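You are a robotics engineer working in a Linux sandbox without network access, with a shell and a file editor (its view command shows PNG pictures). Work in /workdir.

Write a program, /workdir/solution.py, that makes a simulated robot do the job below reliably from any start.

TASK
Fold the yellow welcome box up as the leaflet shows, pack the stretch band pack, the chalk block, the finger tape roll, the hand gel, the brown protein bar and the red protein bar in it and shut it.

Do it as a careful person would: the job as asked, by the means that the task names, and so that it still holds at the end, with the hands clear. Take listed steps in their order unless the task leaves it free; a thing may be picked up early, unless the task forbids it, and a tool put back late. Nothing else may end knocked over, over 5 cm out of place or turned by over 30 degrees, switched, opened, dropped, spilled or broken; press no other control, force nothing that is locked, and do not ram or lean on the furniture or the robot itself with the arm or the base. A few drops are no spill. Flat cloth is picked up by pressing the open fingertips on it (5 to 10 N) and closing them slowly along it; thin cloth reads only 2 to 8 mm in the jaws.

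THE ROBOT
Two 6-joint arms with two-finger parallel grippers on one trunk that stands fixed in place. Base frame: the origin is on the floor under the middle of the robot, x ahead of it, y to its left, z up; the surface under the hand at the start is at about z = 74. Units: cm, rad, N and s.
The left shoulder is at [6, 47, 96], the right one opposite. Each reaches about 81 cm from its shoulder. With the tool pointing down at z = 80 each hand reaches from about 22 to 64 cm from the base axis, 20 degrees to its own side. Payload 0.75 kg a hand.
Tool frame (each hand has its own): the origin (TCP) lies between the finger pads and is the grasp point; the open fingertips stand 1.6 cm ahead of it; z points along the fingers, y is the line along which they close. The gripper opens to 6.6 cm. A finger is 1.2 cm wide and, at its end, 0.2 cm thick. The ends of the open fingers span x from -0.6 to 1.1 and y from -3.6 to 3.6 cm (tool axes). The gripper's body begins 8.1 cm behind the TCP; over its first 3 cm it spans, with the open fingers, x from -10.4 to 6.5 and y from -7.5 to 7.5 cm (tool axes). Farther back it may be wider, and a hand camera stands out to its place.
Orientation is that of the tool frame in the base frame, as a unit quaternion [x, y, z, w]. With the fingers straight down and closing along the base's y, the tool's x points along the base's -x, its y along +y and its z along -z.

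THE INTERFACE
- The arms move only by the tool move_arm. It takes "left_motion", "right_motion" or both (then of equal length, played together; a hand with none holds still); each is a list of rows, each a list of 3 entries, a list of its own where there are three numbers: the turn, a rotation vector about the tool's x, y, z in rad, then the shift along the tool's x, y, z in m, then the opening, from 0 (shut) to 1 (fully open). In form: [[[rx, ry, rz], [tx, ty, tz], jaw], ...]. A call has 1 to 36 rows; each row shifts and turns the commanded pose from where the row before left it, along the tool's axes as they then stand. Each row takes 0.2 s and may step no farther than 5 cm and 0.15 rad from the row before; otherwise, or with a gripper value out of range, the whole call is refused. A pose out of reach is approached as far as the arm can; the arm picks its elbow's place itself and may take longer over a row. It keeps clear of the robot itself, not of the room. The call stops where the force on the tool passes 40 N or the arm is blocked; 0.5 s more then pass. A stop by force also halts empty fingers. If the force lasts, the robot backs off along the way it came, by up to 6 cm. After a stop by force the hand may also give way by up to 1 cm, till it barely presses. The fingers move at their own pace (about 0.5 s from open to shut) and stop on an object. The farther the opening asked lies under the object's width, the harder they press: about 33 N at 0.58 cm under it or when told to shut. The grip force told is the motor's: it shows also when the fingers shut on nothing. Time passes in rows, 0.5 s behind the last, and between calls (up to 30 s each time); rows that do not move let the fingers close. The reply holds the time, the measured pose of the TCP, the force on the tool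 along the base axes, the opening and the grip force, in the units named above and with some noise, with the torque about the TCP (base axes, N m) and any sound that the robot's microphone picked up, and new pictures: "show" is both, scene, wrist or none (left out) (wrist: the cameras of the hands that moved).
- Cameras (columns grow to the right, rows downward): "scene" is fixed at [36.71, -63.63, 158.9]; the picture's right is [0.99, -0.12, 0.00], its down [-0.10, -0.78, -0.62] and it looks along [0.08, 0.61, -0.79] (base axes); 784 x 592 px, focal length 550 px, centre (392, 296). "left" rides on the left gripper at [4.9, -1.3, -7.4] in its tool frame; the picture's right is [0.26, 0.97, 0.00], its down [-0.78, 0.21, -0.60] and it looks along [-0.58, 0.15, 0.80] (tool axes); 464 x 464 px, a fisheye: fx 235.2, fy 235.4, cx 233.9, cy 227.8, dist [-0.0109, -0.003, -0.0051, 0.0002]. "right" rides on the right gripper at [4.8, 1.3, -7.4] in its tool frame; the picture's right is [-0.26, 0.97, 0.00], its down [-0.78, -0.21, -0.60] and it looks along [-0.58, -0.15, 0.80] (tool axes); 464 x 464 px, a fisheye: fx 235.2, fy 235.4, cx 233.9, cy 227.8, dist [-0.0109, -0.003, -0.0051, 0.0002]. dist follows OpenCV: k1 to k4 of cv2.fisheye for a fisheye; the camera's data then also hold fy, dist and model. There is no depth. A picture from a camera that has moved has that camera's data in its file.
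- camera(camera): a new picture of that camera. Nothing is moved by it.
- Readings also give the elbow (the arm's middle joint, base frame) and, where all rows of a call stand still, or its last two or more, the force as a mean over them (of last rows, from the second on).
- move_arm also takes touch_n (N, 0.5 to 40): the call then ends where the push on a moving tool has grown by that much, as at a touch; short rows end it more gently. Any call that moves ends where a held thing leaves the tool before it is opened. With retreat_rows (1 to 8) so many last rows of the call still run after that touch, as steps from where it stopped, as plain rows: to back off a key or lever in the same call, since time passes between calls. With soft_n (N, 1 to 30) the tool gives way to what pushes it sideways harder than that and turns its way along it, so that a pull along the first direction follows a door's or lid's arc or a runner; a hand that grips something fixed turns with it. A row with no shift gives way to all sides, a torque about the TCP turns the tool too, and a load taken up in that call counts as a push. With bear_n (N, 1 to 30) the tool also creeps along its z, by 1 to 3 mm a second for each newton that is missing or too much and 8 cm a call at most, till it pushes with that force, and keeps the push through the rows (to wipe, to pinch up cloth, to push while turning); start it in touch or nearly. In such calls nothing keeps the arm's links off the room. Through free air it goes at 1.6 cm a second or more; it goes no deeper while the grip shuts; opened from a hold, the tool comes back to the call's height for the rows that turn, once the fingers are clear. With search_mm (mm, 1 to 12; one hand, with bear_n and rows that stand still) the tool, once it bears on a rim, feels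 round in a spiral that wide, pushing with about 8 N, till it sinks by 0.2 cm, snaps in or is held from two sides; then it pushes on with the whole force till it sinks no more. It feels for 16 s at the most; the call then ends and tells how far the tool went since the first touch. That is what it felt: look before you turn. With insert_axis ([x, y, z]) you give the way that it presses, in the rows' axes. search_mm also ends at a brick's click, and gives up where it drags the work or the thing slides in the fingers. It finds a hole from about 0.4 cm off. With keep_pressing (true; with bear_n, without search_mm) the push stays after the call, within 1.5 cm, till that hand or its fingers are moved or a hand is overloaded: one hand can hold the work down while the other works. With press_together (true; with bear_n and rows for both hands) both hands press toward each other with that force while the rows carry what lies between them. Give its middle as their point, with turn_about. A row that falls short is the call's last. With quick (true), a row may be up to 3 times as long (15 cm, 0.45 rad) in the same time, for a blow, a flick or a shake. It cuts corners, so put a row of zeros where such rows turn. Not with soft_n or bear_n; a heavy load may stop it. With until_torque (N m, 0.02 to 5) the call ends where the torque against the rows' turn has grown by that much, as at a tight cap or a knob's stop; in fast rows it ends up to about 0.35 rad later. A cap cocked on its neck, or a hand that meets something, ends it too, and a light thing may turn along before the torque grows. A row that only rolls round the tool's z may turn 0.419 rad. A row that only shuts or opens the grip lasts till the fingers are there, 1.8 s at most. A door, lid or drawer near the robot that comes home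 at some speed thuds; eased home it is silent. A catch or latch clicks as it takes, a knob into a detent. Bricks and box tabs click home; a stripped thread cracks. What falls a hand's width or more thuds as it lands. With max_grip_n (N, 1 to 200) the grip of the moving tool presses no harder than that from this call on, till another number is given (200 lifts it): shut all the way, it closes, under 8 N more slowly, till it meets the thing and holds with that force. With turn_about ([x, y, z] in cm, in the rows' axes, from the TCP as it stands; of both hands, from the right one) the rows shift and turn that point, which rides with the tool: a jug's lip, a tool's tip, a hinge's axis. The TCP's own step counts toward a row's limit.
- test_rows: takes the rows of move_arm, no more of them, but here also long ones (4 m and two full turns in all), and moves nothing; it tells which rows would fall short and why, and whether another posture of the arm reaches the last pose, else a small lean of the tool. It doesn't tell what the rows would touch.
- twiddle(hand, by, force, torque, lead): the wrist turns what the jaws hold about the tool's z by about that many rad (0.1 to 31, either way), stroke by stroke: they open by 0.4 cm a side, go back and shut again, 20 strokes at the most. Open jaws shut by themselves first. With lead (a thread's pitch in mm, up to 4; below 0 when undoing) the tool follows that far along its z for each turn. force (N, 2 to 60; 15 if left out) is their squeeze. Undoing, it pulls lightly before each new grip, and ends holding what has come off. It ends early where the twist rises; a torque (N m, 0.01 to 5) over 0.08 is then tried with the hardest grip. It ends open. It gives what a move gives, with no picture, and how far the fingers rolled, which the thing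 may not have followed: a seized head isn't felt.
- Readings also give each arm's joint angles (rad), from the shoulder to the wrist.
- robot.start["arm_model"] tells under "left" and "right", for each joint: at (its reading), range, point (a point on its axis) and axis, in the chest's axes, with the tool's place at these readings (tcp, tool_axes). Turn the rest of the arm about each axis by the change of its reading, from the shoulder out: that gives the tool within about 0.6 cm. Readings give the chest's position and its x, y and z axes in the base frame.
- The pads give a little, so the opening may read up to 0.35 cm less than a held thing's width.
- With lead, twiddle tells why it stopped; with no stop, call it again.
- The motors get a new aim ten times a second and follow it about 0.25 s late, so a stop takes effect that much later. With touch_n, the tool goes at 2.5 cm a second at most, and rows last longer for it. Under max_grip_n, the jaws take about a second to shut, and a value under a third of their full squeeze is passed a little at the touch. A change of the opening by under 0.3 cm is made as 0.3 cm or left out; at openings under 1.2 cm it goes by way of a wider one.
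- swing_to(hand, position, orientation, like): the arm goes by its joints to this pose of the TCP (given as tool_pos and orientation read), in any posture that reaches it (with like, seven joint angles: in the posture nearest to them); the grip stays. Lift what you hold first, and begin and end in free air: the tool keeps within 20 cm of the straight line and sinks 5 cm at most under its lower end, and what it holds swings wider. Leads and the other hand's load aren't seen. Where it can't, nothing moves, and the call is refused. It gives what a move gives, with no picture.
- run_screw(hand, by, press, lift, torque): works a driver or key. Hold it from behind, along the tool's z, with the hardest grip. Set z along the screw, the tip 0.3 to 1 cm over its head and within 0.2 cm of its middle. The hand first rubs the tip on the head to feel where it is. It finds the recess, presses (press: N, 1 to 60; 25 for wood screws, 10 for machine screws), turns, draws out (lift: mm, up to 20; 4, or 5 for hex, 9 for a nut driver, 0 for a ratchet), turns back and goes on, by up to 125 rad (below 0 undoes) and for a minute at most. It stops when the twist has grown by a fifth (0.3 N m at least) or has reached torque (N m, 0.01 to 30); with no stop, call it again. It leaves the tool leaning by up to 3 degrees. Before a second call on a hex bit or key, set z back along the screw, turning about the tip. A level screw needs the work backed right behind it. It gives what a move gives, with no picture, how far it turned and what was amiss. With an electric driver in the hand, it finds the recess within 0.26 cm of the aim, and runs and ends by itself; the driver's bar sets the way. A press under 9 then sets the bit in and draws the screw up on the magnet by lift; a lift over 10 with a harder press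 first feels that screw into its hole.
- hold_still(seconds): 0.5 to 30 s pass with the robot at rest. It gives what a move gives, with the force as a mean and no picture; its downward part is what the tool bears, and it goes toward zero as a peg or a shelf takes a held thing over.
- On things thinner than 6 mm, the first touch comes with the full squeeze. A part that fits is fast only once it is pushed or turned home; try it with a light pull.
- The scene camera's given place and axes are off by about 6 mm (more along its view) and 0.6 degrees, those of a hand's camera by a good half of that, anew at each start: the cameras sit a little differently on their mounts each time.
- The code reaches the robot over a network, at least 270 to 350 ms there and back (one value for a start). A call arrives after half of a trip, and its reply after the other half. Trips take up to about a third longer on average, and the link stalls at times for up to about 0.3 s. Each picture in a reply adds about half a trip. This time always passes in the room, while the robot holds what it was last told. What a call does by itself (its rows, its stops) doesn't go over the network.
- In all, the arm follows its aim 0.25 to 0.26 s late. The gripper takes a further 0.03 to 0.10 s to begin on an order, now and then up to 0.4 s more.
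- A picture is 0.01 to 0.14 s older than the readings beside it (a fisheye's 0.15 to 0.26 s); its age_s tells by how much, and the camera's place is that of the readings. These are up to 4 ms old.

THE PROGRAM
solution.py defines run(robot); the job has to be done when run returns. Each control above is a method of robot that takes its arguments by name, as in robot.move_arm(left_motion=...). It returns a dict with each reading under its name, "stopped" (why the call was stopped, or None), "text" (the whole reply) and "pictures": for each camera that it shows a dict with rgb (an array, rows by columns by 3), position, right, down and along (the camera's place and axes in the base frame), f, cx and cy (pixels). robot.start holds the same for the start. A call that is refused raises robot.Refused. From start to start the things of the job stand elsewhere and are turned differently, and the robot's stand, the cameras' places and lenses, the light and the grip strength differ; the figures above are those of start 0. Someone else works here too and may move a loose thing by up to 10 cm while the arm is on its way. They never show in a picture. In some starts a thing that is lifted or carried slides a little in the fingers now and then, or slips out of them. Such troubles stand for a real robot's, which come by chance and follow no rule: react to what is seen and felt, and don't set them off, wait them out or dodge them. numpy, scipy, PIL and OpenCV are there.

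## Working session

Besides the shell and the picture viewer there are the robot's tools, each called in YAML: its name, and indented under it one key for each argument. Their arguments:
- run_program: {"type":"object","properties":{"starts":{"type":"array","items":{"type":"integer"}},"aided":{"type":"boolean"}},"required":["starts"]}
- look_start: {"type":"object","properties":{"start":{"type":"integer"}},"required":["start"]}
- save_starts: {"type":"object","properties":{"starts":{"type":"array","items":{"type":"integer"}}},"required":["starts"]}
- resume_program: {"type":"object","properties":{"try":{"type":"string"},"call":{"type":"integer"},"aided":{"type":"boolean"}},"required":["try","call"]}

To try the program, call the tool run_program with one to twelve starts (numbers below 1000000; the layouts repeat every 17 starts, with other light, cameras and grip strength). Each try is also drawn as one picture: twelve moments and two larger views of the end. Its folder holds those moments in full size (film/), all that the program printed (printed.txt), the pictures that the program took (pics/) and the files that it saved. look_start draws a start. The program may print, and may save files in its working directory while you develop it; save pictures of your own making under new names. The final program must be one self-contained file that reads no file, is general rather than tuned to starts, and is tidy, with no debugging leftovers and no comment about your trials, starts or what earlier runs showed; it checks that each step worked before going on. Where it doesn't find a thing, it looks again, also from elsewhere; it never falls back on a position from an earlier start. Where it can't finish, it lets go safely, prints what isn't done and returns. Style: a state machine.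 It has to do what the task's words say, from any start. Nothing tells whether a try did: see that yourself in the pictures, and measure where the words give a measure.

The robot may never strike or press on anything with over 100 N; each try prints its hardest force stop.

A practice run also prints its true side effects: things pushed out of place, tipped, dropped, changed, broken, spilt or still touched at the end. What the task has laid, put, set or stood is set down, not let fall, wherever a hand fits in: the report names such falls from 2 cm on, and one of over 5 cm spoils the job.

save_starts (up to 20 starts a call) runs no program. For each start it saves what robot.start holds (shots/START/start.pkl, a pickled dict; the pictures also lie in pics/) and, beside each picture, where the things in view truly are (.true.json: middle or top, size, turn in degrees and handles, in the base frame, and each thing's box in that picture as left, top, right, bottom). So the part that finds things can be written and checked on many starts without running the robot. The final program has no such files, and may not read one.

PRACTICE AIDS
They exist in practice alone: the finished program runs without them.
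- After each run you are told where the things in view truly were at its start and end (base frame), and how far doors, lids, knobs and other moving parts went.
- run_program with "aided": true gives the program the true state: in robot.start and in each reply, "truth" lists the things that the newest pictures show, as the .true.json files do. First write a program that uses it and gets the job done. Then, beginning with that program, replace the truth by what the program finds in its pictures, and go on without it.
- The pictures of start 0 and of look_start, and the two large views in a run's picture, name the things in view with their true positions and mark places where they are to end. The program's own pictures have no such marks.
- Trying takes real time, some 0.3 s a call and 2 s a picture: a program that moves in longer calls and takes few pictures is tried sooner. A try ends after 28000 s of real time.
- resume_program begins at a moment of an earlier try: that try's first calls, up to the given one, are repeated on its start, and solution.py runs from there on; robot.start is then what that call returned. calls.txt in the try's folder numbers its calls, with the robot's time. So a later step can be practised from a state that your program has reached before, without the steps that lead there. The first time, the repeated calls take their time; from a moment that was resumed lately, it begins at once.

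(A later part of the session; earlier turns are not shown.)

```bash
    def turn_ear(self, arm, name, peak):
        rest = self.box.folds[name]
        away = Hinge(self.box, name).middle - arm.kin.shoulder

        def poses(lean, flip, count):
            way = self.ear_poses(name, np.linspace(rest, peak, count), leaning(away, lean), flip)
            return [way[0]._replace(jaw=4.5)] + way
        lean, flip = self.set_to_work(arm, product(range(0, 16, 5), (-1, 1)), poses, carried_by(PANELS[name].parent),
                                      lambda lean, flip: lean / 12, 'base',
                                      lambda point, *_: np.linalg.norm(point - self.box.p) / 20, 28)
        way = poses(lean, flip, count=13)
        self.go(arm, way[0], step=2)
        self.grip_card(arm, way[1], name)
        self.go(arm, *way[2:], step=1.0)
        self.rig.wait(10)
        self.note_folds({name: rest_after(peak)})
        back = self.ear_poses(name, np.linspace(peak, rest_after(peak), 6), leaning(away, lean), flip)
        self.go(arm, *back, back[-1]._replace(jaw=3.0), rest=2, step=1.5, max_grip_n=200)
        self.lift(arm)

    def grip_card(self, arm, pose, name):
        self.go(arm, pose, rest=3, max_grip_n=20)
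        if not 0.1 < arm.opening < 0.8:
            raise Setback(f'the jaws miss the {name}')

    def roll_poses(self, arm, along, lean, count, last=243):
        """Poses in which the inner finger stands the front wall up and rolls the inner wall over, the outer one behind the wall."""
        front = Hinge(self.box, 'front')
        rest = self.box.folds['front']
        poses = []
        for total in np.linspace(rest - 8, last, count):
            box = self.box.folded({'front': min(total, 91), 'rim': np.clip(total - 91, 0, 90), 'inner': max(total - 181, 0)})
            hinge, angle = Hinge(box, 'inner'), box.folds['inner']
            R, outer = front.tool(arm, -np.interp(total, (45, 110), (30, 0)), lean)
            point, push = hinge.point(along, 3.7, angle, CARD / 2), hinge.radial(angle + 90)
            tip = tip_against(R, -outer, point, push, hinge.radial(angle), 1.6 * (total < 130))
            span = (front.middle - tip) @ front.out + np.interp(total, (170, 215), (1.3, 0.25))
            force = (-front.out * np.interp(total, (rest, 91, 110, 150, 190), (0, 3, 4, 2, 0))
                     - UP * np.interp(total, (91, 120, 180, 205), (0, 6, 8, 10)))
            poses.append(with_tip_at(R, np.clip(span, 0, FULL_OPENING), -outer, tip, force))
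        return poses

    def roll_front(self, arm):
        option = self.set_to_work(arm, product((0, -2, 2), range(0, 31, 5)),
                                  lambda *option, count: self.roll_poses(arm, *option, count + 3, 190), carried_by('front'),
                                  lambda along, lean: abs(along) / 10 + lean / 100, 'base',
                                  lambda point, *_: abs((point - self.box.p) @ self.box.R[:, 0]) / 8, 31)
        way = self.roll_poses(arm, *option, 25)
        self.go(arm, way[0])
        self.go(arm, *way[1:19], step=0.9)
        self.lift(self.other(arm))
        self.go(arm, *way[19:], step=0.9)
        self.squeeze_front(arm)

    def squeeze_front(self, arm):
        """With the jaws astride the front wall: bring the inner wall upright and draw its tabs into their slots."""
        hinge = Hinge(self.box, 'front')
        arm.rebase()
        tip = arm.p + arm.R[:, 2] * 1.6
        p = arm.p + hinge.out * ((hinge.middle - tip) @ hinge.out - 0.33) + UP * (TABLE + 1.4 - tip[2])
        self.go(arm, Pose(p=p, jaw=0.0), rest=4, step=0.3)
        arm.rebase()
        self.rig.go(arm, Pose(load=np.r_[-UP * 25, 0, 0, 0]), rest=2)
        self.rig.go(arm, Pose(), Pose(jaw=FULL_OPENING), rest=1)
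        self.note_folds({name: 90.0 for name in ('front', 'rim', 'inner', 'near side', 'far side', 'near front ear', 'far front ear')})
        self.lift(arm)

    def press_rim(self, arm, along):
        def poses(lean, force=0.0):
            R = tool_axes(leaning(-self.box.R[:, 1], lean), x=self.box.R[:, 1])
            return [touching(R, self.box(along, 8.05, 5.85), force=-UP * force)]
        option = choose(lambda lean: lean / 10, candidates(arm, product(range(0, 30, 5)), poses, self.box, skip=carried_by('front')))
        self.travel(arm, above(poses(*option)[0], self.box))
        self.confirm(arm)
        self.go(arm, raised(poses(*option)[0], 0.8))
        self.rig.settle(arm)
        self.rig.go(arm, *poses(*option), *poses(*option, force=22.0), step=0.5, rest=1)
        self.lift(arm)

    def pinch_poses(self, arm, angles, along, lean):
        """Poses in which the jaws hold the tuck flap as the lid and back wall rise by these angles."""
        poses = []
        for angle in angles:
            lid = min(angle * 0.6, 17)
            box = self.box.folded({'back': angle - lid * 0.75, 'lid': lid})
            R, _ = Hinge(box.folded({'back': 0}), 'lid').tool(arm, angle + box.folds['tuck'] - 90, lean)
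            poses.append(with_tip_at(R, 0.0, 0, Hinge(box, 'tuck').point(along, 2.6, box.folds['tuck'])))
        return poses

    def lid_poses(self, arm, states):
        """Poses in which the shut fingers push on the lid's outside, for back wall and lid angles and depths from its edge."""
        away = level(level(self.box(0, -10) - arm.kin.shoulder) + self.box.R[:, 1])
        poses = []
        for back, lid, depth in states:
            R = tool_axes(leaning(away, np.interp(back + lid, (40, 120), (35, 46))), x=-away)
            hinge = Hinge(self.box.folded({'back': back}), 'lid')
            point, push = hinge.point(0, hinge.width - depth, lid, CARD / 2), hinge.radial(lid + 90)
            tips = [tip_against(R, finger, point, push, hinge.radial(lid), depth) for finger in (-1, 1)]
            poses.append(with_tip_at(R, 0.0, 0, min(tips, key=lambda tip: tip @ push), push))
        return poses

    def behind(self, pose, distance):
        return Pose(pose.R, pose.p - self.box.R[:, 1] * distance, pose.jaw)

    def raise_back(self, arm):
        """Lift the lid by its tuck flap till a finger fits under it, then push it on till the back wall stands."""
        def pinch(along, lean, count):
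            way = self.pinch_poses(arm, np.linspace(0, 60, count), along, lean)
            return [way[0]._replace(jaw=5.0)] + way
        option = self.set_to_work(arm, product((0, 3), range(0, 31, 10)), pinch, carried_by('back'),
                                  lambda along, lean: along / 10 + lean / 100, 'base',
                                  lambda point, *_: np.linalg.norm(point - self.box(0, 3)) / 8, 16,
                                  self.box.folded({'back': 90, 'lid': 22}))
        if self.box.folds['back'] < 10:
            way = pinch(*option, count=9)
            self.go(arm, way[0]._replace(p=way[0].p - way[0].R[:, 2] * 4), way[0], step=2)
            self.grip_card(arm, way[1], 'tuck flap')
            self.go(arm, *way[2:], step=1.5)
            self.go(arm, *way[8:3:-1], way[4]._replace(jaw=5.0), rest=2, max_grip_n=200)
            self.note_folds({'back': 18, 'lid': 0})
            self.lift(arm)
        way = self.lid_poses(arm, [(8, 0, 1.5), (18, 2, 2), (30, 5, 2.5), (45, 8, 3.5), (60, 10, 6), (75, 12, 8), (88, 13, 8), (90, 17, 8)])
        self.travel(arm, self.behind(way[0], 6))
        self.go(arm, *way, step=1.5)
        self.rig.wait(3)
        self.note_folds({'back': 45, 'lid': 0})
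        self.go(arm, *way[:1:-1], self.behind(way[2], 7), step=2.5)

    def brace_pose(self, end, height):
        """The pose in which the open fingertips touch the front (1) or back (-1) wall from outside."""
        outward = self.box.R[:, 1] * end
        R = tool_axes(leaning(-outward, 47), x=outward)
        return Pose(R, self.box(0, end * 8.8, height) - R @ np.array([-0.1, 0, 1.6]), FULL_OPENING)

    def corner_pose(self, lid, tuck, push=0.0, hover=0.0):
        """The pose in which one fingertip lies on the lid and the other on the tuck flap, astride their crease."""
        hinge = Hinge(self.box.folded({'back': 90, 'lid': lid}), 'tuck')
        upper, lower = hinge.point(0, -2.6, 0, CARD / 2 + hover), hinge.point(0, 2.6, tuck, CARD / 2)
        R = tool_axes(np.cross(unit(upper - lower), hinge.axis), x=-self.box.R[:, 0])
        force = hinge.radial(tuck + 90) * push + hinge.up * (hover < 0.5)
        return Pose(R, (upper + lower) / 2 - R @ lowest_corner(R), np.linalg.norm(upper - lower), np.r_[force, 0, 0, 0])

    def tuck_lid_in(self, front, rear):
        """One hand brings the lid over; the other takes it by its corner and leads the tuck flap in behind the front wall."""
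        self.travel(front, self.behind(raised(self.brace_pose(1, 3.2), 6), -2))
        self.confirm(front)
        brace = self.brace_pose(1, 3.2)
        self.go(front, self.behind(brace, -1), self.behind(brace, -0.1), step=1.5)
        low = min(self.box.folds['back'] - 10, 28)
        way = self.lid_poses(rear, [(low, 0, 2.5), (45, 8, 3.5), (60, 18, 5), (75, 28, 6), (86, 38, 7), (90, 48, 7), (90, 55, 8), (90, 61, 8)])
        self.travel(rear, self.behind(way[0], 6))
        self.note_folds({'back': 90, 'lid': 61})
        self.go(rear, *way, step=1.5)
        tuck = self.box.folds['tuck']
        corner = self.corner_pose(62, tuck, hover=0.8)
        self.go(front, self.behind(raised(brace, 3), -5), self.behind(raised(corner, 3), -9), self.behind(raised(corner, 3), -2))
        self.go(front, corner, self.corner_pose(65, tuck + 4, 0.5, 0.3), step=1)
        brace = self.brace_pose(-1, 1.5)
        self.go(rear, self.behind(raised(way[-1], 2), 6), self.behind(raised(brace, 5), 5), self.behind(brace, 2))
        self.go(rear, brace, step=0.7)
        states = [(66, 90, 2.5), (67, 112, 5), (73, 112, 5), (79, 112, 5), (81, 85, 0)]
        way = [self.corner_pose(*state) for state in states]
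        self.go(front, *way, self.behind(raised(way[-1], 1), -2), self.behind(raised(way[-1], 5), -3), step=0.6)
        self.note_folds({'back': 88, 'lid': 83, 'tuck': 90})
        self.go(rear, self.behind(brace, 3), self.behind(raised(brace, 9), 7))

    def press_lid(self, arm):
        """Press the lid down with one finger till the other one rests on the front wall."""
        def pose(force=0.0):
            return touching(tool_axes(-UP, x=-self.box.R[:, 0]), self.box(0, 6.7, 5.8), 3.0, force=-UP * force)
        self.travel(arm, above(pose(), self.box))
        self.go(arm, raised(pose(), 2.6))
        self.go(arm, pose(), pose(8), step=0.6, rest=2)
        self.note_folds({'back': 88, 'lid': 92})
        self.lift(arm)
E
cat > dev/packer.py <<'E'


class Packer(Folder):
    """Finding the things, and carrying them into the box."""

    def __init__(self, robot):
        super().__init__(robot)
        self.overviews = {}
        self.packed = []
        self.set_down = None

    def lies_at(self, view, thing, near=None, misfit=1.2):
        """Where the view shows the thing, on the table, on the box's floor or on what is packed; None if it does not."""
        found = []
        for floor in (TABLE, TABLE + CARD, TABLE + CARD + 2.25):
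            found += [lying for lying in find_thing(view, self.left.table_tint, thing, floor)
                      if lying.misfit < misfit and self.support(lying, thing) == floor
                      and (near is None or np.linalg.norm((lying.p - near.p)[:2]) < 2.0)]
        return min(found, key=lambda lying: lying.misfit, default=None)

    def support(self, lying, thing):
        """The height of what bears a thing at this place."""
        u, v, _ = (lying.p - self.box.p) @ self.box.R
        if abs(u) > 10.6 or abs(v) > 8.6:
            return TABLE
        slots = [(other.slot, other.size) for other in self.packed if other.slot[2] == 0]
        on_top = thing.slot[2] > 0 or any(abs(u - slot[0]) < size[0] / 2 and abs(v - slot[1]) < size[1] / 2 for slot, size in slots)
        return TABLE + CARD + 2.25 if on_top else TABLE + CARD

    def seek(self, arm, thing):
        """Look for a thing in front of the box, then around and in it; a second picture from over it must agree."""
        for spot in ((-6, 25), (9, 25), (0, 2), (-10, 12), (15, 12), (0, 33), (19, 24), (16, 0), (-14, 0)):
            if spot not in self.overviews:
                self.overviews[spot] = self.view_down(arm, self.box(*spot), 17)
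            rough = self.lies_at(self.overviews[spot], thing, misfit=2.0)
            if rough:
                view = self.view_down(arm, rough.p * [1, 1, 0] + UP * TABLE + level(rough.p - arm.kin.shoulder) * -4, 15)
                lying = self.lies_at(view, thing, rough)
                if lying:
                    return lying, [view, *self.overviews.values()]
        raise Setback(f'the {thing.name} is not to be seen')

    def carry(self, arm, thing, lying, views):
        width = thing.size[1]
        room = room_around(views, arm.table_tint, lying, thing)

        def poses(turn, flip, lean):
            return [grasp_pose(lying, turn, lean, min(width + 1.5, FULL_OPENING)),
                    grasp_pose(slot_in(self.box, thing), flip, lean, width + 0.6)]

        def dislike(turn, flip, lean):
            pick = poses(turn, flip, lean)[0]
            roll = 1 + level(pick.R[:, 0]) @ level(pick.p - arm.kin.shoulder)
            return abs(lean - 10) / 40 + roll / 3 + flip / 360 - min(room(balls(arm, [pick])[0, :FINGER_BALL_COUNT]), 0.5) / 2
        options = product(range(0, 360, thing.symmetry), (0, 180), range(-20, 31, 5))
        turn, flip, lean = choose(dislike, candidates(arm, options, poses, self.box, far=max(FAR_LIMIT, lying.p[0] + 4)))
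        self.travel(arm, above(poses(turn, flip, lean)[0], self.box))
        seen = self.lies_at(self.view(arm), thing, lying)
        if seen is None:
            raise Setback(f'the {thing.name} has moved')
        twist = (seen.heading - lying.heading + thing.symmetry / 2) % thing.symmetry - thing.symmetry / 2
        lying = Lying(seen.p, lying.heading + twist * (thing.symmetry >= 90))
        pick = poses(turn, flip, lean)[0]
        self.lower(arm, pick)
        self.go(arm, Pose(jaw=0.0), rest=3, max_grip_n=thing.squeeze)
        self.set_down = pick
        if abs(arm.opening - width) > 0.6:
            raise Setback(f'the jaws miss the {thing.name}')
        self.travel(arm, above(poses(turn, flip, lean)[1], self.box)._replace(jaw=0.0))
        view = self.view(arm)
        if abs(arm.opening - width) > 0.8:
            raise Setback(f'the {thing.name} has slipped out of the jaws')
        self.locate(view)
        put = poses(turn, flip, lean)[1]
        self.set_down = put._replace(p=put.p - self.slide(arm, view, thing, pick, lying))
        self.put_down(arm)

    def slide(self, arm, view, thing, pick, lying):
        """How far a held thing has slid along the jaws."""
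        held = arm.p + arm.R @ ((lying.p - pick.p) @ pick.R)
        along = level(arm.R[:, 0])
        for seen in find_thing(view, arm.table_tint, thing, held[2])[:1]:
            if seen.misfit < 0.8 and 0.8 < np.linalg.norm(seen.p - held) < 3:
                return along * ((seen.p - held) @ along)
        return np.zeros(3)

    def lower(self, arm, pose):
        self.go(arm, above(pose, self.box), above(pose, self.box, 0.4))
        self.rig.settle(arm)
        self.go(arm, pose, step=0.9)

    def put_down(self, arm):
        """Set what the jaws hold down at the place meant for it, and let go."""
        pose = self.set_down._replace(jaw=0.0)
        if arm.opening > 1 and np.linalg.norm(arm.p - pose.p) > 1:
            if np.linalg.norm((arm.p - pose.p)[:2]) > 4 or arm.lost:
                self.travel(arm, above(pose, self.box))
            self.lower(arm, pose)
        self.set_down = None
        self.rig.go(arm, Pose(jaw=min(arm.opening + 0.7, FULL_OPENING)), rest=1)
        self.rig.go(arm, above(Pose(*arm.aim), self.box), Pose(jaw=FULL_OPENING), step=2, max_grip_n=200)

    def is_packed(self, arm, thing):
        slot = slot_in(self.box, thing)
        for view_of in (self.view, lambda arm: self.view_down(arm, slot.p * [1, 1, 0] + UP * TABLE, 13)):
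            for seen in find_thing(view_of(arm), arm.table_tint, thing, slot.p[2]):
                u, v, _ = (seen.p - slot.p) @ self.box.R
                if seen.misfit < 1.5 and abs(u) < 1.3 + 1.2 * (thing.slot[2] > 0) and abs(v) < 1.3:
                    return True
        return False
E
cat > dev/job.py <<'E'


SIDES_PLACE, FRONT_PLACE, LID_PLACE, PACKING_PLACE = (42.5, -5, -18), (38, -6.5, 11), (43.5, 6.8, 0), (41, 3.5, 0)
EAR_ORDER = ('far back ear', 'near back ear', 'far front ear', 'near front ear')
TRIES = 5


class Job:
    """The state machine: each state does one step, checks it, and gives the state that follows."""

    def __init__(self, robot):
        self.robot = robot
        self.hands = Packer(robot)
        self.left, self.right = self.hands.left, self.hands.right
        self.state = self.find_blank
        self.peaks = {'far side': 143, 'near side': 143, 'tuck': 112, 'far wing': 155, 'near wing': 156}
        self.calibrated = self.locked = self.shut = False
        self.unsure = None

    @property
    def folds(self):
        return self.hands.box.folds

    def run(self):
        setbacks = 0
        while self.state:
            try:
                if setbacks:
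                    self.recover()
                self.state, setbacks = self.state(), 0
            except (Setback, self.robot.Refused) as trouble:
                setbacks += 1
                print(f'{self.state.__name__}: {trouble}')
                if setbacks >= TRIES:
                    self.state = None if self.state == self.give_up else self.give_up
                    setbacks = TRIES - 2

    def let_go(self):
        hands = self.hands
        if hands.set_down:
            hands.put_down(self.left)
        for arm in sorted(hands.rig.arms, key=lambda arm: arm is hands.holder):
            if arm.jaw < 1 and arm.opening > 0.1:
                hands.rig.go(arm, Pose(jaw=3.0), rest=2, max_grip_n=200)
            hands.lift(arm)

    def recover(self):
        """Get both hands clear and look afresh."""
        self.let_go()
        self.hands.overviews.clear()
        if self.calibrated and self.state != self.give_up:
            self.hands.survey(*(self.unsure or (self.left, 0, 2)))

    def find_blank(self):
        hands = self.hands
        view = View(self.robot.camera(camera='scene')['pictures']['scene'])
        found = search_box([view], flat_box(40, -8, 0), 27, 180)
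        box, agreement, _ = fit_outline(view, found, (2, 2, 0.3, 0.01, 0.01, 0.15), (12, 9, 7, 5, 4, 4))
        if agreement < 0.45:
            hands.park(self.left)
            hands.park(self.right)
            raise Setback('the blank is not to be seen')
        hands.box = flat_box(*box.p[:2], box.yaw)
        return self.calibrate

    def calibrate(self):
        try:
            self.hands.calibrate()
        except Setback:
            self.find_blank()
            raise
        self.calibrated = True
        return self.crease_sides

    def crease(self, arm, name, alongs, panel, wanted, seen_from, **how):
        """Fold a flap and see that it stays folded far enough; if not, the next try takes it farther."""
        self.unsure = (arm, *seen_from, [name])
        self.hands.fold_flap(arm, name, alongs, panel, self.peaks[name], **how)
        self.hands.survey(*self.unsure)
        if self.folds[name] < wanted:
            self.peaks[name] += min((wanted + 3 - self.folds[name]) * 1.3, 8) * (self.folds[name] > wanted - 25)
            raise Setback(f'the {name} springs back too far')
        self.unsure = None

    def crease_sides(self):
        for name, arm, u in (('far side', self.right, 4), ('near side', self.left, -4)):
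            if self.folds[name] < 79:
                self.hands.place(*SIDES_PLACE)
                self.crease(arm, name, [3, 5, 0], 'base', 79, (u, 0), press=6, dwell=10)
                return self.crease_sides
        return self.turn_ears

    def turn_ears(self):
        for name in EAR_ORDER:
            if self.folds[name] < 80:
                arm = self.right if 'back' in name else self.left
                self.hands.place(*FRONT_PLACE)
                self.unsure = (arm, 0, 0, [name])
                self.hands.turn_ear(arm, name, 150)
                self.hands.locate(self.hands.view(arm), [name])
                if self.folds[name] < 80:
                    raise Setback(f'the {name} is not turned in')
                self.unsure = None
                return self.turn_ears
        return self.crease_rim

    def crease_rim(self):
        self.hands.place(*FRONT_PLACE)
        self.hands.fold_flap(self.left, 'rim', [0, 2, -2], 'front', 55, width=6.0, jaw=3.2, slant=20)
        self.hands.note_folds({'front': 8, 'rim': 0, 'inner': 0})
        return self.raise_front

    def raise_front(self):
        self.hands.fold_flap(self.left, 'front', [0, 2, -2], 'base', 90, width=11.2, slant=20)
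        return self.roll_front

    def roll_front(self):
        self.hands.roll_front(self.left)
        return self.lock_front

    def lock_front(self):
        for along in (0, 5, -5):
            if self.hands.rig.clicks < 2:
                self.hands.press_rim(self.left, along)
        self.hands.survey(self.left, 0, 3, ['front'])
        if self.folds['front'] < 84:
            raise Setback('the front wall is not locked')
        self.hands.note_folds({'front': 90})
        self.locked = True
        return self.crease_lid_flaps

    def crease_lid_flaps(self):
        for name, alongs, wanted, seen_from, hold, dwell in (('tuck', [3, 5, 1], 55, (0, -26), 32, 3),
                                                             ('far wing', [-1.8, 0], 88, (3, -22), 28, 10),
                                                             ('near wing', [1.8, 0], 88, (-3, -22), 28, 10)):
            if self.folds[name] < wanted:
                self.hands.place(*LID_PLACE)
                self.crease(self.right, name, alongs, 'lid', wanted, seen_from, hold=hold, dwell=dwell)
                return self.crease_lid_flaps
        return self.raise_back

    def raise_back(self):
        hands = self.hands
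        if self.folds['back'] < 10:
            hands.place(*PACKING_PLACE)
        self.unsure = (self.left, 0, 0, ['back'])
        hands.raise_back(self.right)
        hands.park(self.right)
        hands.survey(*self.unsure)
        if self.folds['back'] < 25:
            raise Setback('the back wall does not stay up')
        self.unsure = None
        return self.pack

    def pack(self):
        hands = self.hands
        for thing in THINGS:
            if thing not in hands.packed:
                hands.carry(self.left, thing, *hands.seek(self.left, thing))
                if not hands.is_packed(self.left, thing):
                    raise Setback(f'the {thing.name} does not lie at its place in the box')
                hands.packed.append(thing)
                return self.pack
        return self.shut_lid

    def shut_lid(self):
        hands = self.hands
        hands.survey(self.left, 0, 2, ['back'])
        hands.tuck_lid_in(self.left, self.right)
        hands.press_lid(self.left)
        return self.check_lid

    def check_lid(self):
        hands = self.hands
        hands.survey(self.left, 0, 0, ['lid'])
        self.shut = True
        return self.finish

    def finish(self):
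        self.hands.park(self.left)
        self.hands.park(self.right)
        print('The box is folded, packed and shut.')

    def give_up(self):
        missing = [thing.name for thing in THINGS if thing not in self.hands.packed]
        print('Not done:', '; '.join(['the box is not folded up'] * (not self.locked)
                                     + [f'the {name} is not packed' for name in missing] + ['the lid is not shut']))
        self.hands.park(self.left)
        self.hands.park(self.right)


def run(robot):
    Job(robot).run()
E
cat > dev/dbg.py <<'E'

import pickle, copy, traceback, time
np.set_printoptions(precision=2, suppress=True, linewidth=200)
LOG=[]; TRUTH={}; MARKS={}; BASE=[0]; DBG={}; OUT=[]; COUNT=[0]
_print=print
def log(*a,end='\n'): OUT.append(' '.join(str(np.round(x,2) if isinstance(x,float) else x) for x in a)+end)
def print(*a): log('!!',N(),*a); _print(N(),*a)
def short(n): return n.replace('yellow welcome box','').strip().replace('right ','near ').replace('left ','far ').replace('wall top','rim').replace(' wall','').replace('lid flap','tuck').replace('lid ','')
def N(): return '#%d'%(BASE[0]+COUNT[0])
class Counted:
    def __init__(s,r): s.r=r; s.start=r.start; s.Refused=r.Refused
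    def __getattr__(s,k):
        f=getattr(s.r,k)
        def call(**kw):
            if SHOW[0] and k=='move_arm': kw['show']='both'
            COUNT[0]+=1; reply=f(**kw)
            if 'truth' in reply: TRUTH.update({short(t['name']):t for t in reply['truth']})
            return reply
        return call
SHOW=[False]; JOB=[None]
_take=Rig.take
def _t(self,reply):
    r=_take(self,reply); h=JOB[0].hands
    LOG.append(dict(reply,n=BASE[0]+COUNT[0],box=(h.box.R,h.box.p,dict(h.box.folds)),aim={a.name:a.aim for a in self.arms},cal={a.name:(a.offset,a.camera_shift,a.camera_turn,a.table_tint) for a in self.arms}))
    if reply['stopped']: print('STOP',reply['stopped'][:130])
    for l in reply['text'].split('\n'):
        if 'heard' in l: log(N(),l[-110:])
        if 'out of reach' in l: print(l[-110:])
    return r
Rig.take=_t
_move=Rig.move
def _m(self,ways,**o):
    r=_move(self,ways,**o)
    who=[f.name for f in traceback.extract_stack() if f.name not in('_m','go','move','<module>')][-1]
    if who not in('travel','picture','lift','settle'):
        log(N(),who,*['%s d %s F %s op %.2f'%(a.name[0],a.p-a.aim[1],np.round(a.force),a.opening) for a in ways],tru() if SHOW[0] else '')
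    return r
Rig.move=_m
def tru():
    t={short(t['name']):t for t in JOB[0].hands.rig.reply.get('truth',[])}; b=t.get('')
    return 'T %s %s'%(b and '%.1f %.1f %.0f/%d'%(*b['centre'][:2],(b['yaw']+360)%360-180,b['tilt']),' '.join('%s=%.0f'%(''.join(w[0] for w in k.split()) if ' ' in k else k,v['now']) for k,v in sorted(t.items()) if 'now' in v and abs(v['now'])>0.7))
_fit=fit_outline
def fit_outline(*a,**k):
    r=_fit(*a,**k); DBG.setdefault('q',[]).append(round(r[1],2)); return r
_locate=Hands.locate
def _l(s,view,folds=()):
    DBG['q']=[]
    try: return _locate(s,view,folds)
    finally: b=s.box; log(N(),'  V',b.p[:2],'%.1f'%b.yaw,'q',*DBG['q'],{k:round(b.folds[k]) for k in folds},tru())
Hands.locate=_l
_cal=Hands.calibrate
def _c(s):
    DBG['q']=[]
    try: _cal(s)
    finally: log(N(),'cal',DBG.get('cal'),*DBG['q'],s.box.p,s.box.yaw,tru())
Hands.calibrate=_c
_choose=choose
def choose(dislike,*groups):
    t0=time.process_time(); v=_choose(dislike,*groups); k=0; sp=[]
    for g in groups:
        n=len(g[0].option); sp+=[c.spare for c in g if list(c.option)==v[k:k+n]][:1]; k+=n
    who=traceback.extract_stack()[-2].name
    if who not in('view_down',): log(N(),'  choose',who,v,np.array(sp),'%.1fs'%(time.process_time()-t0))
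    return v
_lies=Packer.lies_at
def _li(s,view,thing,near=None,misfit=1.2):
    r=_lies(s,view,thing,near,misfit); t=TRUTH.get(thing.name)
    log(N(),'  I',thing.name[:6],r and (r.p,round(r.heading),round(float(r.misfit),1)),'T',t and (t['centre'],t['yaw'],t.get('tilt'))); return r
Packer.lies_at=_li
def mark(job,name):
    h=job.hands; k=name; i=1
    while k in MARKS: i+=1; k='%s%d'%(name,i)
    MARKS[k]=copy.deepcopy(dict(call=BASE[0]+COUNT[0],truth=TRUTH,box=(h.box.R,h.box.p,dict(h.box.folds)),holder=h.holder and h.holder.name,clicks=h.rig.clicks,
        ease=h.ease,packed=[t.name for t in h.packed],state=name,job={k:v for k,v in job.__dict__.items() if k not in('robot','hands','left','right','state','unsure')},
        arms=[({k:v for k,v in a.__dict__.items() if k!='kin'},a.kin.__dict__) for a in h.rig.arms]))
    log('== MARK',k,N(),'t=%.0f'%h.rig.reply.get('time_s',0))
def restore(robot,m):
    job=object.__new__(Job); h=job.hands=object.__new__(Packer); g=h.rig=object.__new__(Rig); job.robot=g.robot=robot; g.reply=robot.start; arms=[]
    for d,k in m['arms']:
        a=object.__new__(Arm); a.__dict__.update(d); a.kin=object.__new__(Kinematics); a.kin.__dict__.update(k); arms.append(a)
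    g.arms=tuple(arms); g.left,g.right=h.left,h.right=job.left,job.right=arms; h.box=Box(*m['box']); TRUTH.update(m['truth']); BASE[0]=m['call']
    h.holder=m['holder'] and getattr(h,m['holder']); g.clicks=m['clicks']; h.ease=m['ease']; h.packed=[t for t in THINGS if t.name in m['packed']]; h.overviews={}; h.set_down=None
    job.__dict__.update(m['job']); job.unsure=None; job.state=getattr(job,m['state']); JOB[0]=job
    return job
def resume(robot,run,name): return restore(robot,pickle.load(open('/workdir/runs/%s/marks.pkl'%run,'rb'))[name])
def _wrap(name):
    f=getattr(Job,name)
    def g(self):
        if self.state.__name__==name:
            if name==STOP_AT: return None
            mark(self,name); SHOW[0]=name in SHOW_IN
        return f(self)
    g.__name__=name; setattr(Job,name,g)
for _n in [n for n,f in Job.__dict__.items() if callable(f) and n not in('__init__','run','let_go','recover','crease') and f.__code__.co_argcount==1]: _wrap(_n)
RESUME=None; STOP_AT=None; SHOW_IN=(); SCRIPT=None
def run(robot):
    robot=Counted(robot)
    try:
        if RESUME: job=resume(robot,*RESUME)
        else:
            TRUTH.update({short(t['name']):t for t in robot.start.get('truth',[])}); job=JOB[0]=Job(robot)
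        SCRIPT(job) if SCRIPT else job.run()
    finally:
        pickle.dump([robot.start]+LOG,open('log.pkl','wb')); pickle.dump(MARKS,open('marks.pkl','wb')); open('dbg.txt','w').write(''.join(OUT))
E
cat > mk.sh <<'E'
#!/bin/bash
# usage: mk.sh [python lines for the debug build]
cd /workdir/dev; cat motion.py box.py sight.py plan.py things.py hands.py packer.py job.py dbg.py > ../solution.py; printf '%s\n' "$@" >> ../solution.py; python3 -m py_compile ../solution.py; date
E
./mk.sh; python3 - <<'E'
exec(open('/workdir/solution.py').read())
s=pickle.load(open('/workdir/shots/0/start.pkl','rb'))
class R: start=s; Refused=Exception
j=Job(R); _print(j.state)
E
```

```text
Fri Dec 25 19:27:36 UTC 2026
<bound method _wrap.<locals>.g of <__main__.Job object at 0x7f546a1baf90>>
```

run_program:
  starts: [0,18,24]
  aided: true

```text
start 0: the program ran to its end; ended at 1213 s after 511 calls; force stops 0; side effects: none; picture: runs/059_start0/film.png
truly, at the start (base frame, cm): yellow welcome box middle [43.5, -4.7, 74.1], turned 175.0 degrees; stretch band pack middle [49.8, 33.3, 75.0], turned 0.0 degrees; yellow welcome box inside top [43.4, -4.9, 74.3], turned 175.0 degrees; chalk block middle [46.4, 23.7, 75.1], turned -64.0 degrees; finger tape roll middle [63.5, 34.5, 75.2], turned -74.0 degrees; hand gel middle [57.1, 26.1, 75.0], turned -20.0 degrees; brown protein bar middle [32.9, 22.7, 74.9], turned -3.0 degrees; red protein bar middle [36.6, 33.2, 74.9], turned -24.0 degrees; yellow welcome box right side middle [30.1, -3.5, 74.1], turned to 0.0 degrees (shut 90.0, open 0.0); yellow welcome box right front ear middle [31.2, 7.7, 74.1], turned to -0.0 degrees (shut 90.0, open 0.0); yellow welcome box right back ear middle [29.1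, -14.7, 74.1], turned to 0.0 degrees (shut 90.0, open 0.0); yellow welcome box front wall middle [44.6, 6.6, 74.1], turned to -0.0 degrees (shut 90.0, open 0.0); yellow welcome box wall top middle [44.8, 9.7, 74.1], turned to -0.0 degrees (shut 90.0, open 0.0); small yellow plate middle [56.5, 40.5, 78.6], turned 0.0 degrees; medium green plate middle [56.5, 44.9, 79.6], turned 0.0 degrees; yellow welcome box inner wall middle [45.1, 12.7, 74.1], turned to -0.0 degrees (shut 90.0, open 0.0)
truly, at the end (base frame, cm): yellow welcome box inside top [41.6, 4.6, 74.3], turned 179.0 degrees; yellow welcome box wall top middle [41.8, 13.1, 79.7], turned to 90.2 degrees (shut 90.0, open 0.0); yellow welcome box front wall middle [41.8, 13.5, 76.9], turned to 89.5 degrees (shut 90.0, open 0.0); star collar middle [45.5, 46.0, 74.9], turned -56.0 degrees; yellow welcome box inner wall middle [41.7, 12.7, 76.9], turned to 89.0 degrees (shut 90.0, open 0.0); dumbbell bar middle [36.5, 52.0, 76.1], turned 89.0 degrees; yellow welcome box lid flap middle [41.7, 12.3, 77.3], turned to 87.5 degrees (shut 90.0, open 0.0); small yellow plate middle [56.5, 40.5, 78.6], turned 0.0 degrees; medium green plate middle [56.5, 44.9, 79.6], turned 0.0 degrees; yellow welcome box right lid wing middle [31.4, 4.6, 77.5], turned to 90.1 degrees (shut 90.0, open 0.0); yellow welcome box right side middle [30.9, 5.0, 76.9], turned to 89.3 degrees (shut 90.0, open 0.0); large red plate middle [56.5, 49.3, 80.3], turned 0.0 degrees; yellow welcome box lid middle [41.6, 4.1, 79.6], turned to 92.3 degrees (shut 90.0, open 0.0); yellow welcome box right back ear middle [33.7, -3.4, 76.9], turned to 89.5 degrees (shut 90.0, open 0.0); yellow welcome box back wall middle [41.4, -4.0, 76.9], turned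 to 87.7 degrees (shut 90.0, open 0.0); star collar middle [45.5, 57.0, 74.9], turned -90.0 degrees
truly, parts that move: yellow welcome box right side turns from 90 (shut) to 0 (open) degrees: 0 at the start, 0 to 144.2 on the way, 89.3 at the end; yellow welcome box right front ear turns from 90 (shut) to 0 (open) degrees: -0 at the start, -21.9 to 149.2 on the way, 89.6 at the end; yellow welcome box right back ear turns from 90 (shut) to 0 (open) degrees: 0 at the start, -21.8 to 150.8 on the way, 89.5 at the end; yellow welcome box front wall turns from 90 (shut) to 0 (open) degrees: -0 at the start, -0 to 90.2 on the way, 89.5 at the end; yellow welcome box wall top turns from 90 (shut) to 0 (open) degrees: -0 at the start, -0 to 97.7 on the way, 90.2 at the end; yellow welcome box inner wall turns from 90 (shut) to 0 (open) degrees: -0 at the start, -0.3 to 103.1 on the way, 89 at the end; yellow welcome box right lid wing turns from 90 (shut) to 0 (open) degrees: 0 at the start, 0 to 153.2 on the way, 90.1 at the end; yellow welcome box lid flap turns from 90 (shut) to 0 (open) degrees: 0 at the start, 0 to 117.9 on the way, 87.5 at the end
#260 crease_lid_flaps: the box has moved
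#405 pack: the jaws miss the hand gel
#423 STOP stopped in row 6 (left hand): the held thing left the tool; the commanded pose is now the measured one
#423 pack: an arm was stopped
#511 The box is folded, packed and shut.

start 18: the program ran to its end; ended at 1121 s after 449 calls; force stops 5, the hardest at 40 N; side effects: none; picture: runs/059_start18/film.png
truly, at the start (base frame, cm): yellow welcome box middle [39.5, -3.4, 74.1], turned -168.0 degrees; stretch band pack middle [46.1, 37.8, 75.0], turned -4.0 degrees; yellow welcome box inside top [39.6, -3.6, 74.3], turned -168.0 degrees; chalk block middle [45.5, 25.7, 75.1], turned -115.0 degrees; finger tape roll middle [57.6, 28.9, 75.2], turned -113.0 degrees; hand gel middle [54.5, 21.0, 75.0], turned 3.0 degrees; brown protein bar middle [34.0, 22.1, 74.9], turned 14.0 degrees; red protein bar middle [34.3, 32.2, 74.9], turned -16.0 degrees; yellow welcome box right side middle [26.4, -6.3, 74.1], turned to 0.0 degrees (shut 90.0, open 0.0); yellow welcome box back wall middle [42.0, -14.6, 74.1], turned to -0.0 degrees (shut 90.0, open 0.0); yellow welcome box front wall middle [37.1, 7.8, 74.1], turned to -0.0 degrees (shut 90.0, open 0.0); yellow welcome box right back ear middle [28.8, -17.3, 74.1], turned to 0.0 degrees (shut 90.0, open 0.0); yellow welcome box right front ear middle [24.0, 4.7, 74.1], turned to -0.0 degrees (shut 90.0, open 0.0); yellow welcome box wall top middle [36.5, 10.8, 74.1], turned to -0.0 degrees (shut 90.0, open 0.0); yellow welcome box left side middle [52.6, -0.6, 74.1], turned to 0.0 degrees (shut 90.0, open 0.0); yellow welcome box inner wall middle [35.8, 13.7, 74.1], turned to -0.0 degrees (shut 90.0, open 0.0)
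truly, at the end (base frame, cm): yellow welcome box middle [41.4, 3.8, 74.1], turned 180.0 degrees; stretch band pack middle [46.1, 37.8, 75.0], turned -4.0 degrees; yellow welcome box inside top [41.4, 3.6, 74.3], turned 180.0 degrees; chalk block middle [45.5, 25.7, 75.1], turned -115.0 degrees; finger tape roll middle [57.6, 28.9, 75.2], turned -113.0 degrees; hand gel middle [54.5, 21.0, 75.0], turned 3.0 degrees; brown protein bar middle [34.0, 22.1, 74.9], turned 14.0 degrees; red protein bar middle [34.3, 32.2, 74.9], turned -16.0 degrees; yellow welcome box lid flap middle [41.1, -26.5, 81.4], turned to 66.1 degrees (shut 90.0, open 0.0); yellow welcome box right lid wing middle [31.2, -17.9, 79.4], turned to 95.9 degrees (shut 90.0, open 0.0); yellow welcome box lid middle [41.2, -18.2, 77.3], turned to -0.9 degrees (shut 90.0, open 0.0); yellow welcome box left lid wing middle [51.2, -18.1, 79.5], turned to 93.9 degrees (shut 90.0, open 0.0); yellow welcome box wall top middle [41.4, 12.1, 79.7], turned to 89.9 degrees (shut 90.0, open 0.0); star collar middle [45.5, 46.0, 74.9], turned -56.0 degrees; dumbbell bar middle [36.5, 52.0, 76.1], turned 89.0 degrees; yellow welcome box front wall middle [41.4, 12.5, 76.9], turned to 89.5 degrees (shut 90.0, open 0.0)
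truly, parts that move: yellow welcome box right side turns from 90 (shut) to 0 (open) degrees: 0 at the start, 0 to 143.7 on the way, 89.3 at the end; yellow welcome box back wall turns from 90 (shut) to 0 (open) degrees: -0 at the start, -0.1 to 13.8 on the way, 13.8 at the end; yellow welcome box front wall turns from 90 (shut) to 0 (open) degrees: -0 at the start, -0 to 90.5 on the way, 89.5 at the end; yellow welcome box right back ear turns from 90 (shut) to 0 (open) degrees: 0 at the start, -20.4 to 151.9 on the way, 89.5 at the end; yellow welcome box right front ear turns from 90 (shut) to 0 (open) degrees: -0 at the start, -20.5 to 149.2 on the way, 89.6 at the end; yellow welcome box wall top turns from 90 (shut) to 0 (open) degrees: -0 at the start, -0 to 98 on the way, 89.9 at the end; yellow welcome box left side turns from 90 (shut) to 0 (open) degrees: 0 at the start, 0 to 142.4 on the way, 89.2 at the end; yellow welcome box inner wall turns from 90 (shut) to 0 (open) degrees: -0 at the start, -0.1 to 108.4 on the way, 89.4 at the end
#106 turn_ears: the card does not slide to its place
#300 crease_lid_flaps: a place is out of reach
#314 crease_lid_flaps: a place is out of reach
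#396 STOP stopped in row 3 (right hand): the force on the tool passed its limit at 40 N (the readings are from after the stop); the commande
#396 raise_back: an arm was stopped
#408 STOP stopped in row 4 (right hand): the force on the tool passed its limit at 40 N (the readings are from after the stop); the commande
#408 raise_back: an arm was stopped
#420 STOP stopped in row 4 (right hand): the force on the tool passed its limit at 40 N (the readings are from after the stop); the commande
#420 raise_back: an arm was stopped
#432 STOP stopped in row 3 (right hand): the force on the tool passed its limit at 40 N (the readings are from after the stop); the commande
#432 raise_back: an arm was stopped
#444 STOP stopped in row 4 (right hand): the force on the tool passed its limit at 40 N (the readings are from after the stop); the commande
#444 raise_back: an arm was stopped
#447 Not done: the stretch band pack is not packed; the chalk block is not packed; the finger tape roll is not packed; the hand gel is not packed; the brown protein bar is not packed; the red protein bar is not packed; the lid is not shut

start 24: the program ran to its end; ended at 967 s after 377 calls; force stops 5, the hardest at 44 N; side effects: none; picture: runs/059_start24/film.png
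truly, at the start (base frame, cm): yellow welcome box middle [43.3, -2.3, 74.1], turned -161.0 degrees; stretch band pack middle [45.7, 35.3, 75.0], turned -3.0 degrees; yellow welcome box inside top [43.4, -2.5, 74.3], turned -161.0 degrees; chalk block middle [46.3, 26.9, 75.1], turned -69.0 degrees; finger tape roll middle [57.0, 33.7, 75.2], turned -85.0 degrees; hand gel middle [55.7, 24.5, 75.0], turned -15.0 degrees; brown protein bar middle [32.2, 24.2, 74.9], turned -3.0 degrees; red protein bar middle [33.2, 32.2, 74.9], turned 8.0 degrees; yellow welcome box right front ear middle [27.0, 3.9, 74.1], turned to -0.0 degrees (shut 90.0, open 0.0); star collar middle [45.5, 46.0, 74.9], turned -56.0 degrees; yellow welcome box right side middle [30.7, -6.7, 74.1], turned to 0.0 degrees (shut 90.0, open 0.0); dumbbell bar middle [36.5, 52.0, 76.1], turned 89.0 degrees; small yellow plate middle [56.5, 40.5, 78.6], turned 0.0 degrees; medium green plate middle [56.5, 44.9, 79.6], turned 0.0 degrees; yellow welcome box inner wall middle [37.6, 14.3, 74.1], turned to -0.0 degrees (shut 90.0, open 0.0); yellow welcome box front wall middle [39.6, 8.5, 74.1], turned to -0.0 degrees (shut 90.0, open 0.0)
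truly, at the end (base frame, cm): yellow welcome box middle [41.8, 4.3, 74.1], turned 180.0 degrees; stretch band pack middle [45.7, 35.3, 75.0], turned -3.0 degrees; yellow welcome box inside top [41.8, 4.2, 74.3], turned 180.0 degrees; chalk block middle [46.3, 26.9, 75.1], turned -69.0 degrees; finger tape roll middle [57.0, 33.7, 75.2], turned -85.0 degrees; hand gel middle [55.7, 24.5, 75.0], turned -15.0 degrees; brown protein bar middle [32.2, 24.2, 74.9], turned -3.0 degrees; red protein bar middle [33.2, 32.2, 74.9], turned 8.0 degrees; yellow welcome box lid flap middle [41.8, -26.0, 81.1], turned to 68.0 degrees (shut 90.0, open 0.0); yellow welcome box right lid wing middle [31.8, -17.5, 79.3], turned to 95.1 degrees (shut 90.0, open 0.0); yellow welcome box lid middle [41.8, -17.7, 77.1], turned to -1.4 degrees (shut 90.0, open 0.0); yellow welcome box wall top middle [41.8, 12.7, 79.7], turned to 86.2 degrees (shut 90.0, open 0.0); yellow welcome box left lid wing middle [51.9, -17.6, 79.3], turned to 92.4 degrees (shut 90.0, open 0.0); yellow welcome box front wall middle [41.8, 13.0, 76.9], turned to 89.5 degrees (shut 90.0, open 0.0); yellow welcome box inner wall middle [41.8, 12.3, 77.0], turned to 93.1 degrees (shut 90.0, open 0.0); large red plate middle [56.5, 49.3, 80.3], turned 0.0 degrees
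truly, parts that move: yellow welcome box right front ear turns from 90 (shut) to 0 (open) degrees: -0 at the start, -14.8 to 149.8 on the way, 89.6 at the end; yellow welcome box right side turns from 90 (shut) to 0 (open) degrees: 0 at the start, 0 to 141.9 on the way, 89 at the end; yellow welcome box inner wall turns from 90 (shut) to 0 (open) degrees: -0 at the start, -0.1 to 109.2 on the way, 93.1 at the end; yellow welcome box front wall turns from 90 (shut) to 0 (open) degrees: -0 at the start, -0 to 90.6 on the way, 89.5 at the end; yellow welcome box right lid wing turns from 90 (shut) to 0 (open) degrees: 0 at the start, 0 to 159.5 on the way, 95.1 at the end; yellow welcome box right back ear turns from 90 (shut) to 0 (open) degrees: 0 at the start, -0.6 to 151.4 on the way, 89.2 at the end; yellow welcome box lid turns from 90 (shut) to 0 (open) degrees: 0 at the start, -1.4 to 14.3 on the way, -1.4 at the end; yellow welcome box lid flap turns from 90 (shut) to 0 (open) degrees: 0 at the start, 0 to 121 on the way, 68 at the end
#324 STOP stopped in row 4 (right hand): the force on the tool passed its limit at 40 N (the readings are from after the stop); the commande
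#324 raise_back: an arm was stopped
#336 STOP stopped in row 3 (right hand): the force on the tool passed its limit at 40 N (the readings are from after the stop); the commande
#336 raise_back: an arm was stopped
#348 STOP stopped in row 3 (right hand): the force on the tool passed its limit at 44 N (the readings are from after the stop); the commande
#348 raise_back: an arm was stopped
#360 STOP stopped in row 3 (right hand): the force on the tool passed its limit at 42 N (the readings are from after the stop); the commande
#360 raise_back: an arm was stopped
#372 STOP stopped in row 4 (right hand): the force on the tool passed its limit at 40 N (the readings are from after the stop); the commande
#372 raise_back: an arm was stopped
#375 Not done: the stretch band pack is not packed; the chalk block is not packed; the finger tape roll is not packed; the hand gel is not packed; the brown protein bar is not packed; the red protein bar is not packed; the lid is not shut
```

```bash
cd /workdir; awk '/MARK raise_back /,/MARK raise_back2/' runs/059_start24/dbg.txt | cut -c1-190; awk '/MARK raise_back /,/MARK pack /' runs/059_start0/dbg.txt | cut -c1-190
```

```text
== MARK raise_back #303 t=775
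#303   choose drag [10, -30] [1.81] 0.0s
#304   choose drag [10, -30] [3.55] 0.0s
#306   V [43.5   6.84] 0.5 q 0.75 {} T 43.8 6.7 0/0 ffe=90 front=90 inner=93 nfe=90 nw=95 rim=86 tuck=68
#307 drag l d [-0.13  0.19 -0.1 ] F [-6.  7.  2.] op 0.00 r d [ 0.3  -0.1   0.15] F [-5. -4.  2.] op 0.00 
#308 drag l d [-0.01  0.04  0.16] F [-4.  6. 11.] op 0.00 r d [ 0.46 -0.    0.2 ] F [-0. -1.  7.] op 0.00 
#309 drag l d [0.38 0.41 0.21] F [-2.  8.  8.] op 0.00 r d [ 0.13 -0.    0.21] F [5. 6. 3.] op 0.00 
#310 drag l d [ 0.06  0.1  -0.16] F [ 6. -8. -2.] op 0.00 r d [ 0.1   0.08 -0.17] F [ 5.  4. -2.] op 0.00 
#312   V [41.54  3.91] -0.1 q 0.94 {} T 41.7 3.9 -1/0 fbe=89 ffe=90 front=90 inner=93 nfe=90 ns=89 rim=86
#312   choose set_to_work [0, 10, 36, 10, -90, -15] [0.55 0.76] 1.8s
#315 set_to_work l d [-0.12  0.12  0.18] F [-4.  4. 12.] op 0.00 
#316 set_to_work l d [-0.12  0.11  0.17] F [-5.  6. 15.] op 0.00 
#317   V [41.92  3.89] -1.2 q 0.96 {} T 41.8 3.8 -1/0 fbe=89 ffe=90 fs=89 front=90 inner=93 nfe=90 rim=86 tuck=68
#318 raise_back r d [0.15 0.12 0.12] F [-4. -3.  4.] op 4.99 
#319 grip_card r d [0.32 0.18 0.12] F [-3. -2.  2.] op 0.20 
#320 raise_back r d [ 0.18 -0.15  0.04] F [ -8. -12.   1.] op 0.20 
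#321 raise_back r d [ 0.26  0.06 -0.07] F [ 5.  5. -2.] op 4.99 
!! #324 STOP stopped in row 4 (right hand): the force on the tool passed its limit at 40 N (the readings are from after the stop); the commande
#324 raise_back r d [0. 0. 0.] F [-3. -5.  7.] op 0.04 
!! #324 raise_back: an arm was stopped
#329   V [41.91  4.28] -1.2 q 0.77 0.86 {'back': 12} T 41.9 3.7 -1/0 back=14 fbe=89 fs=89 front=90 inner=93 nbe=89 rim=86 tuck=68
== MARK raise_back2 #329 t=837
== MARK raise_back #312 t=810
#312   choose drag [10, -30] [1.81] 0.0s
#313   choose drag [10, -30] [3.5] 0.0s
#315   V [43.15  6.71] -1.9 q 0.82 {} T 43.2 7.1 -2/0 front=90 inner=89 nfe=90 ns=89 nw=91 rim=90 tuck=66
#316 drag l d [-0.18  0.01 -0.14] F [-6.  6.  2.] op 0.00 r d [-0.07  0.01  0.07] F [-5. -5.  2.] op 0.00 
#317 drag l d [-0.15 -0.1   0.09] F [-2.  3.  8.] op 0.00 r d [-0.06  0.09  0.04] F [-1. -1.  5.] op 0.00 
#318 drag l d [0.19 0.38 0.11] F [-4.  9.  9.] op 0.00 r d [-0.23 -0.13  0.01] F [5. 6. 1.] op 0.00 
#319 drag l d [-0.03  0.11 -0.02] F [ 7. -7. -2.] op 0.00 r d [ 0.01 -0.01  0.07] F [ 3.  4. -3.] op 0.00 
#321   V [41.66  4.24] -1.2 q 0.96 {} T 41.7 4.3 -1/0 fbe=89 ffe=90 front=90 inner=89 nfe=90 ns=89 rim=90
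#321   choose set_to_work [3, 10, 28, 10, -90, -15] [1.19 0.76] 1.7s
#324 set_to_work l d [-0.16 -0.07  0.15] F [ 1. -0.  9.] op 0.00 
#325 set_to_work l d [-0.16 -0.07  0.13] F [-1.  0. 15.] op 0.00 
#326   V [41.82  3.9 ] -1.3 q 0.92 {} T 41.7 4.3 -1/0 ffe=90 front=90 inner=89 nbe=89 nfe=90 ns=89 rim=90 tuck=66
#327 raise_back r d [ 0.02 -0.01  0.1 ] F [-4. -2.  2.] op 4.99 
#328 grip_card r d [0.09 0.26 0.13] F [-3. -2.  2.] op 0.22 
#329 raise_back r d [-0.12  0.05 -0.01] F [ -7. -12.  -2.] op 0.20 
#330 raise_back r d [-0.12  0.17  0.21] F [ 4.  4. -2.] op 4.98 
#333 raise_back r d [-0.06 -0.18  0.07] F [-4. -6.  3.] op 0.00 
#335 raise_back r d [0.07 0.09 0.3 ] F [ 6.  2. -3.] op 0.00 
#339   V [41.82  4.7 ] -3.0 q 0.6 0.81 {'back': 42} T 41.7 4.4 -1/0 back=38 fbe=90 fs=89 front=90 inner=89 nbe=90 rim=90 tuck=66
== MARK pack #339 t=886
```

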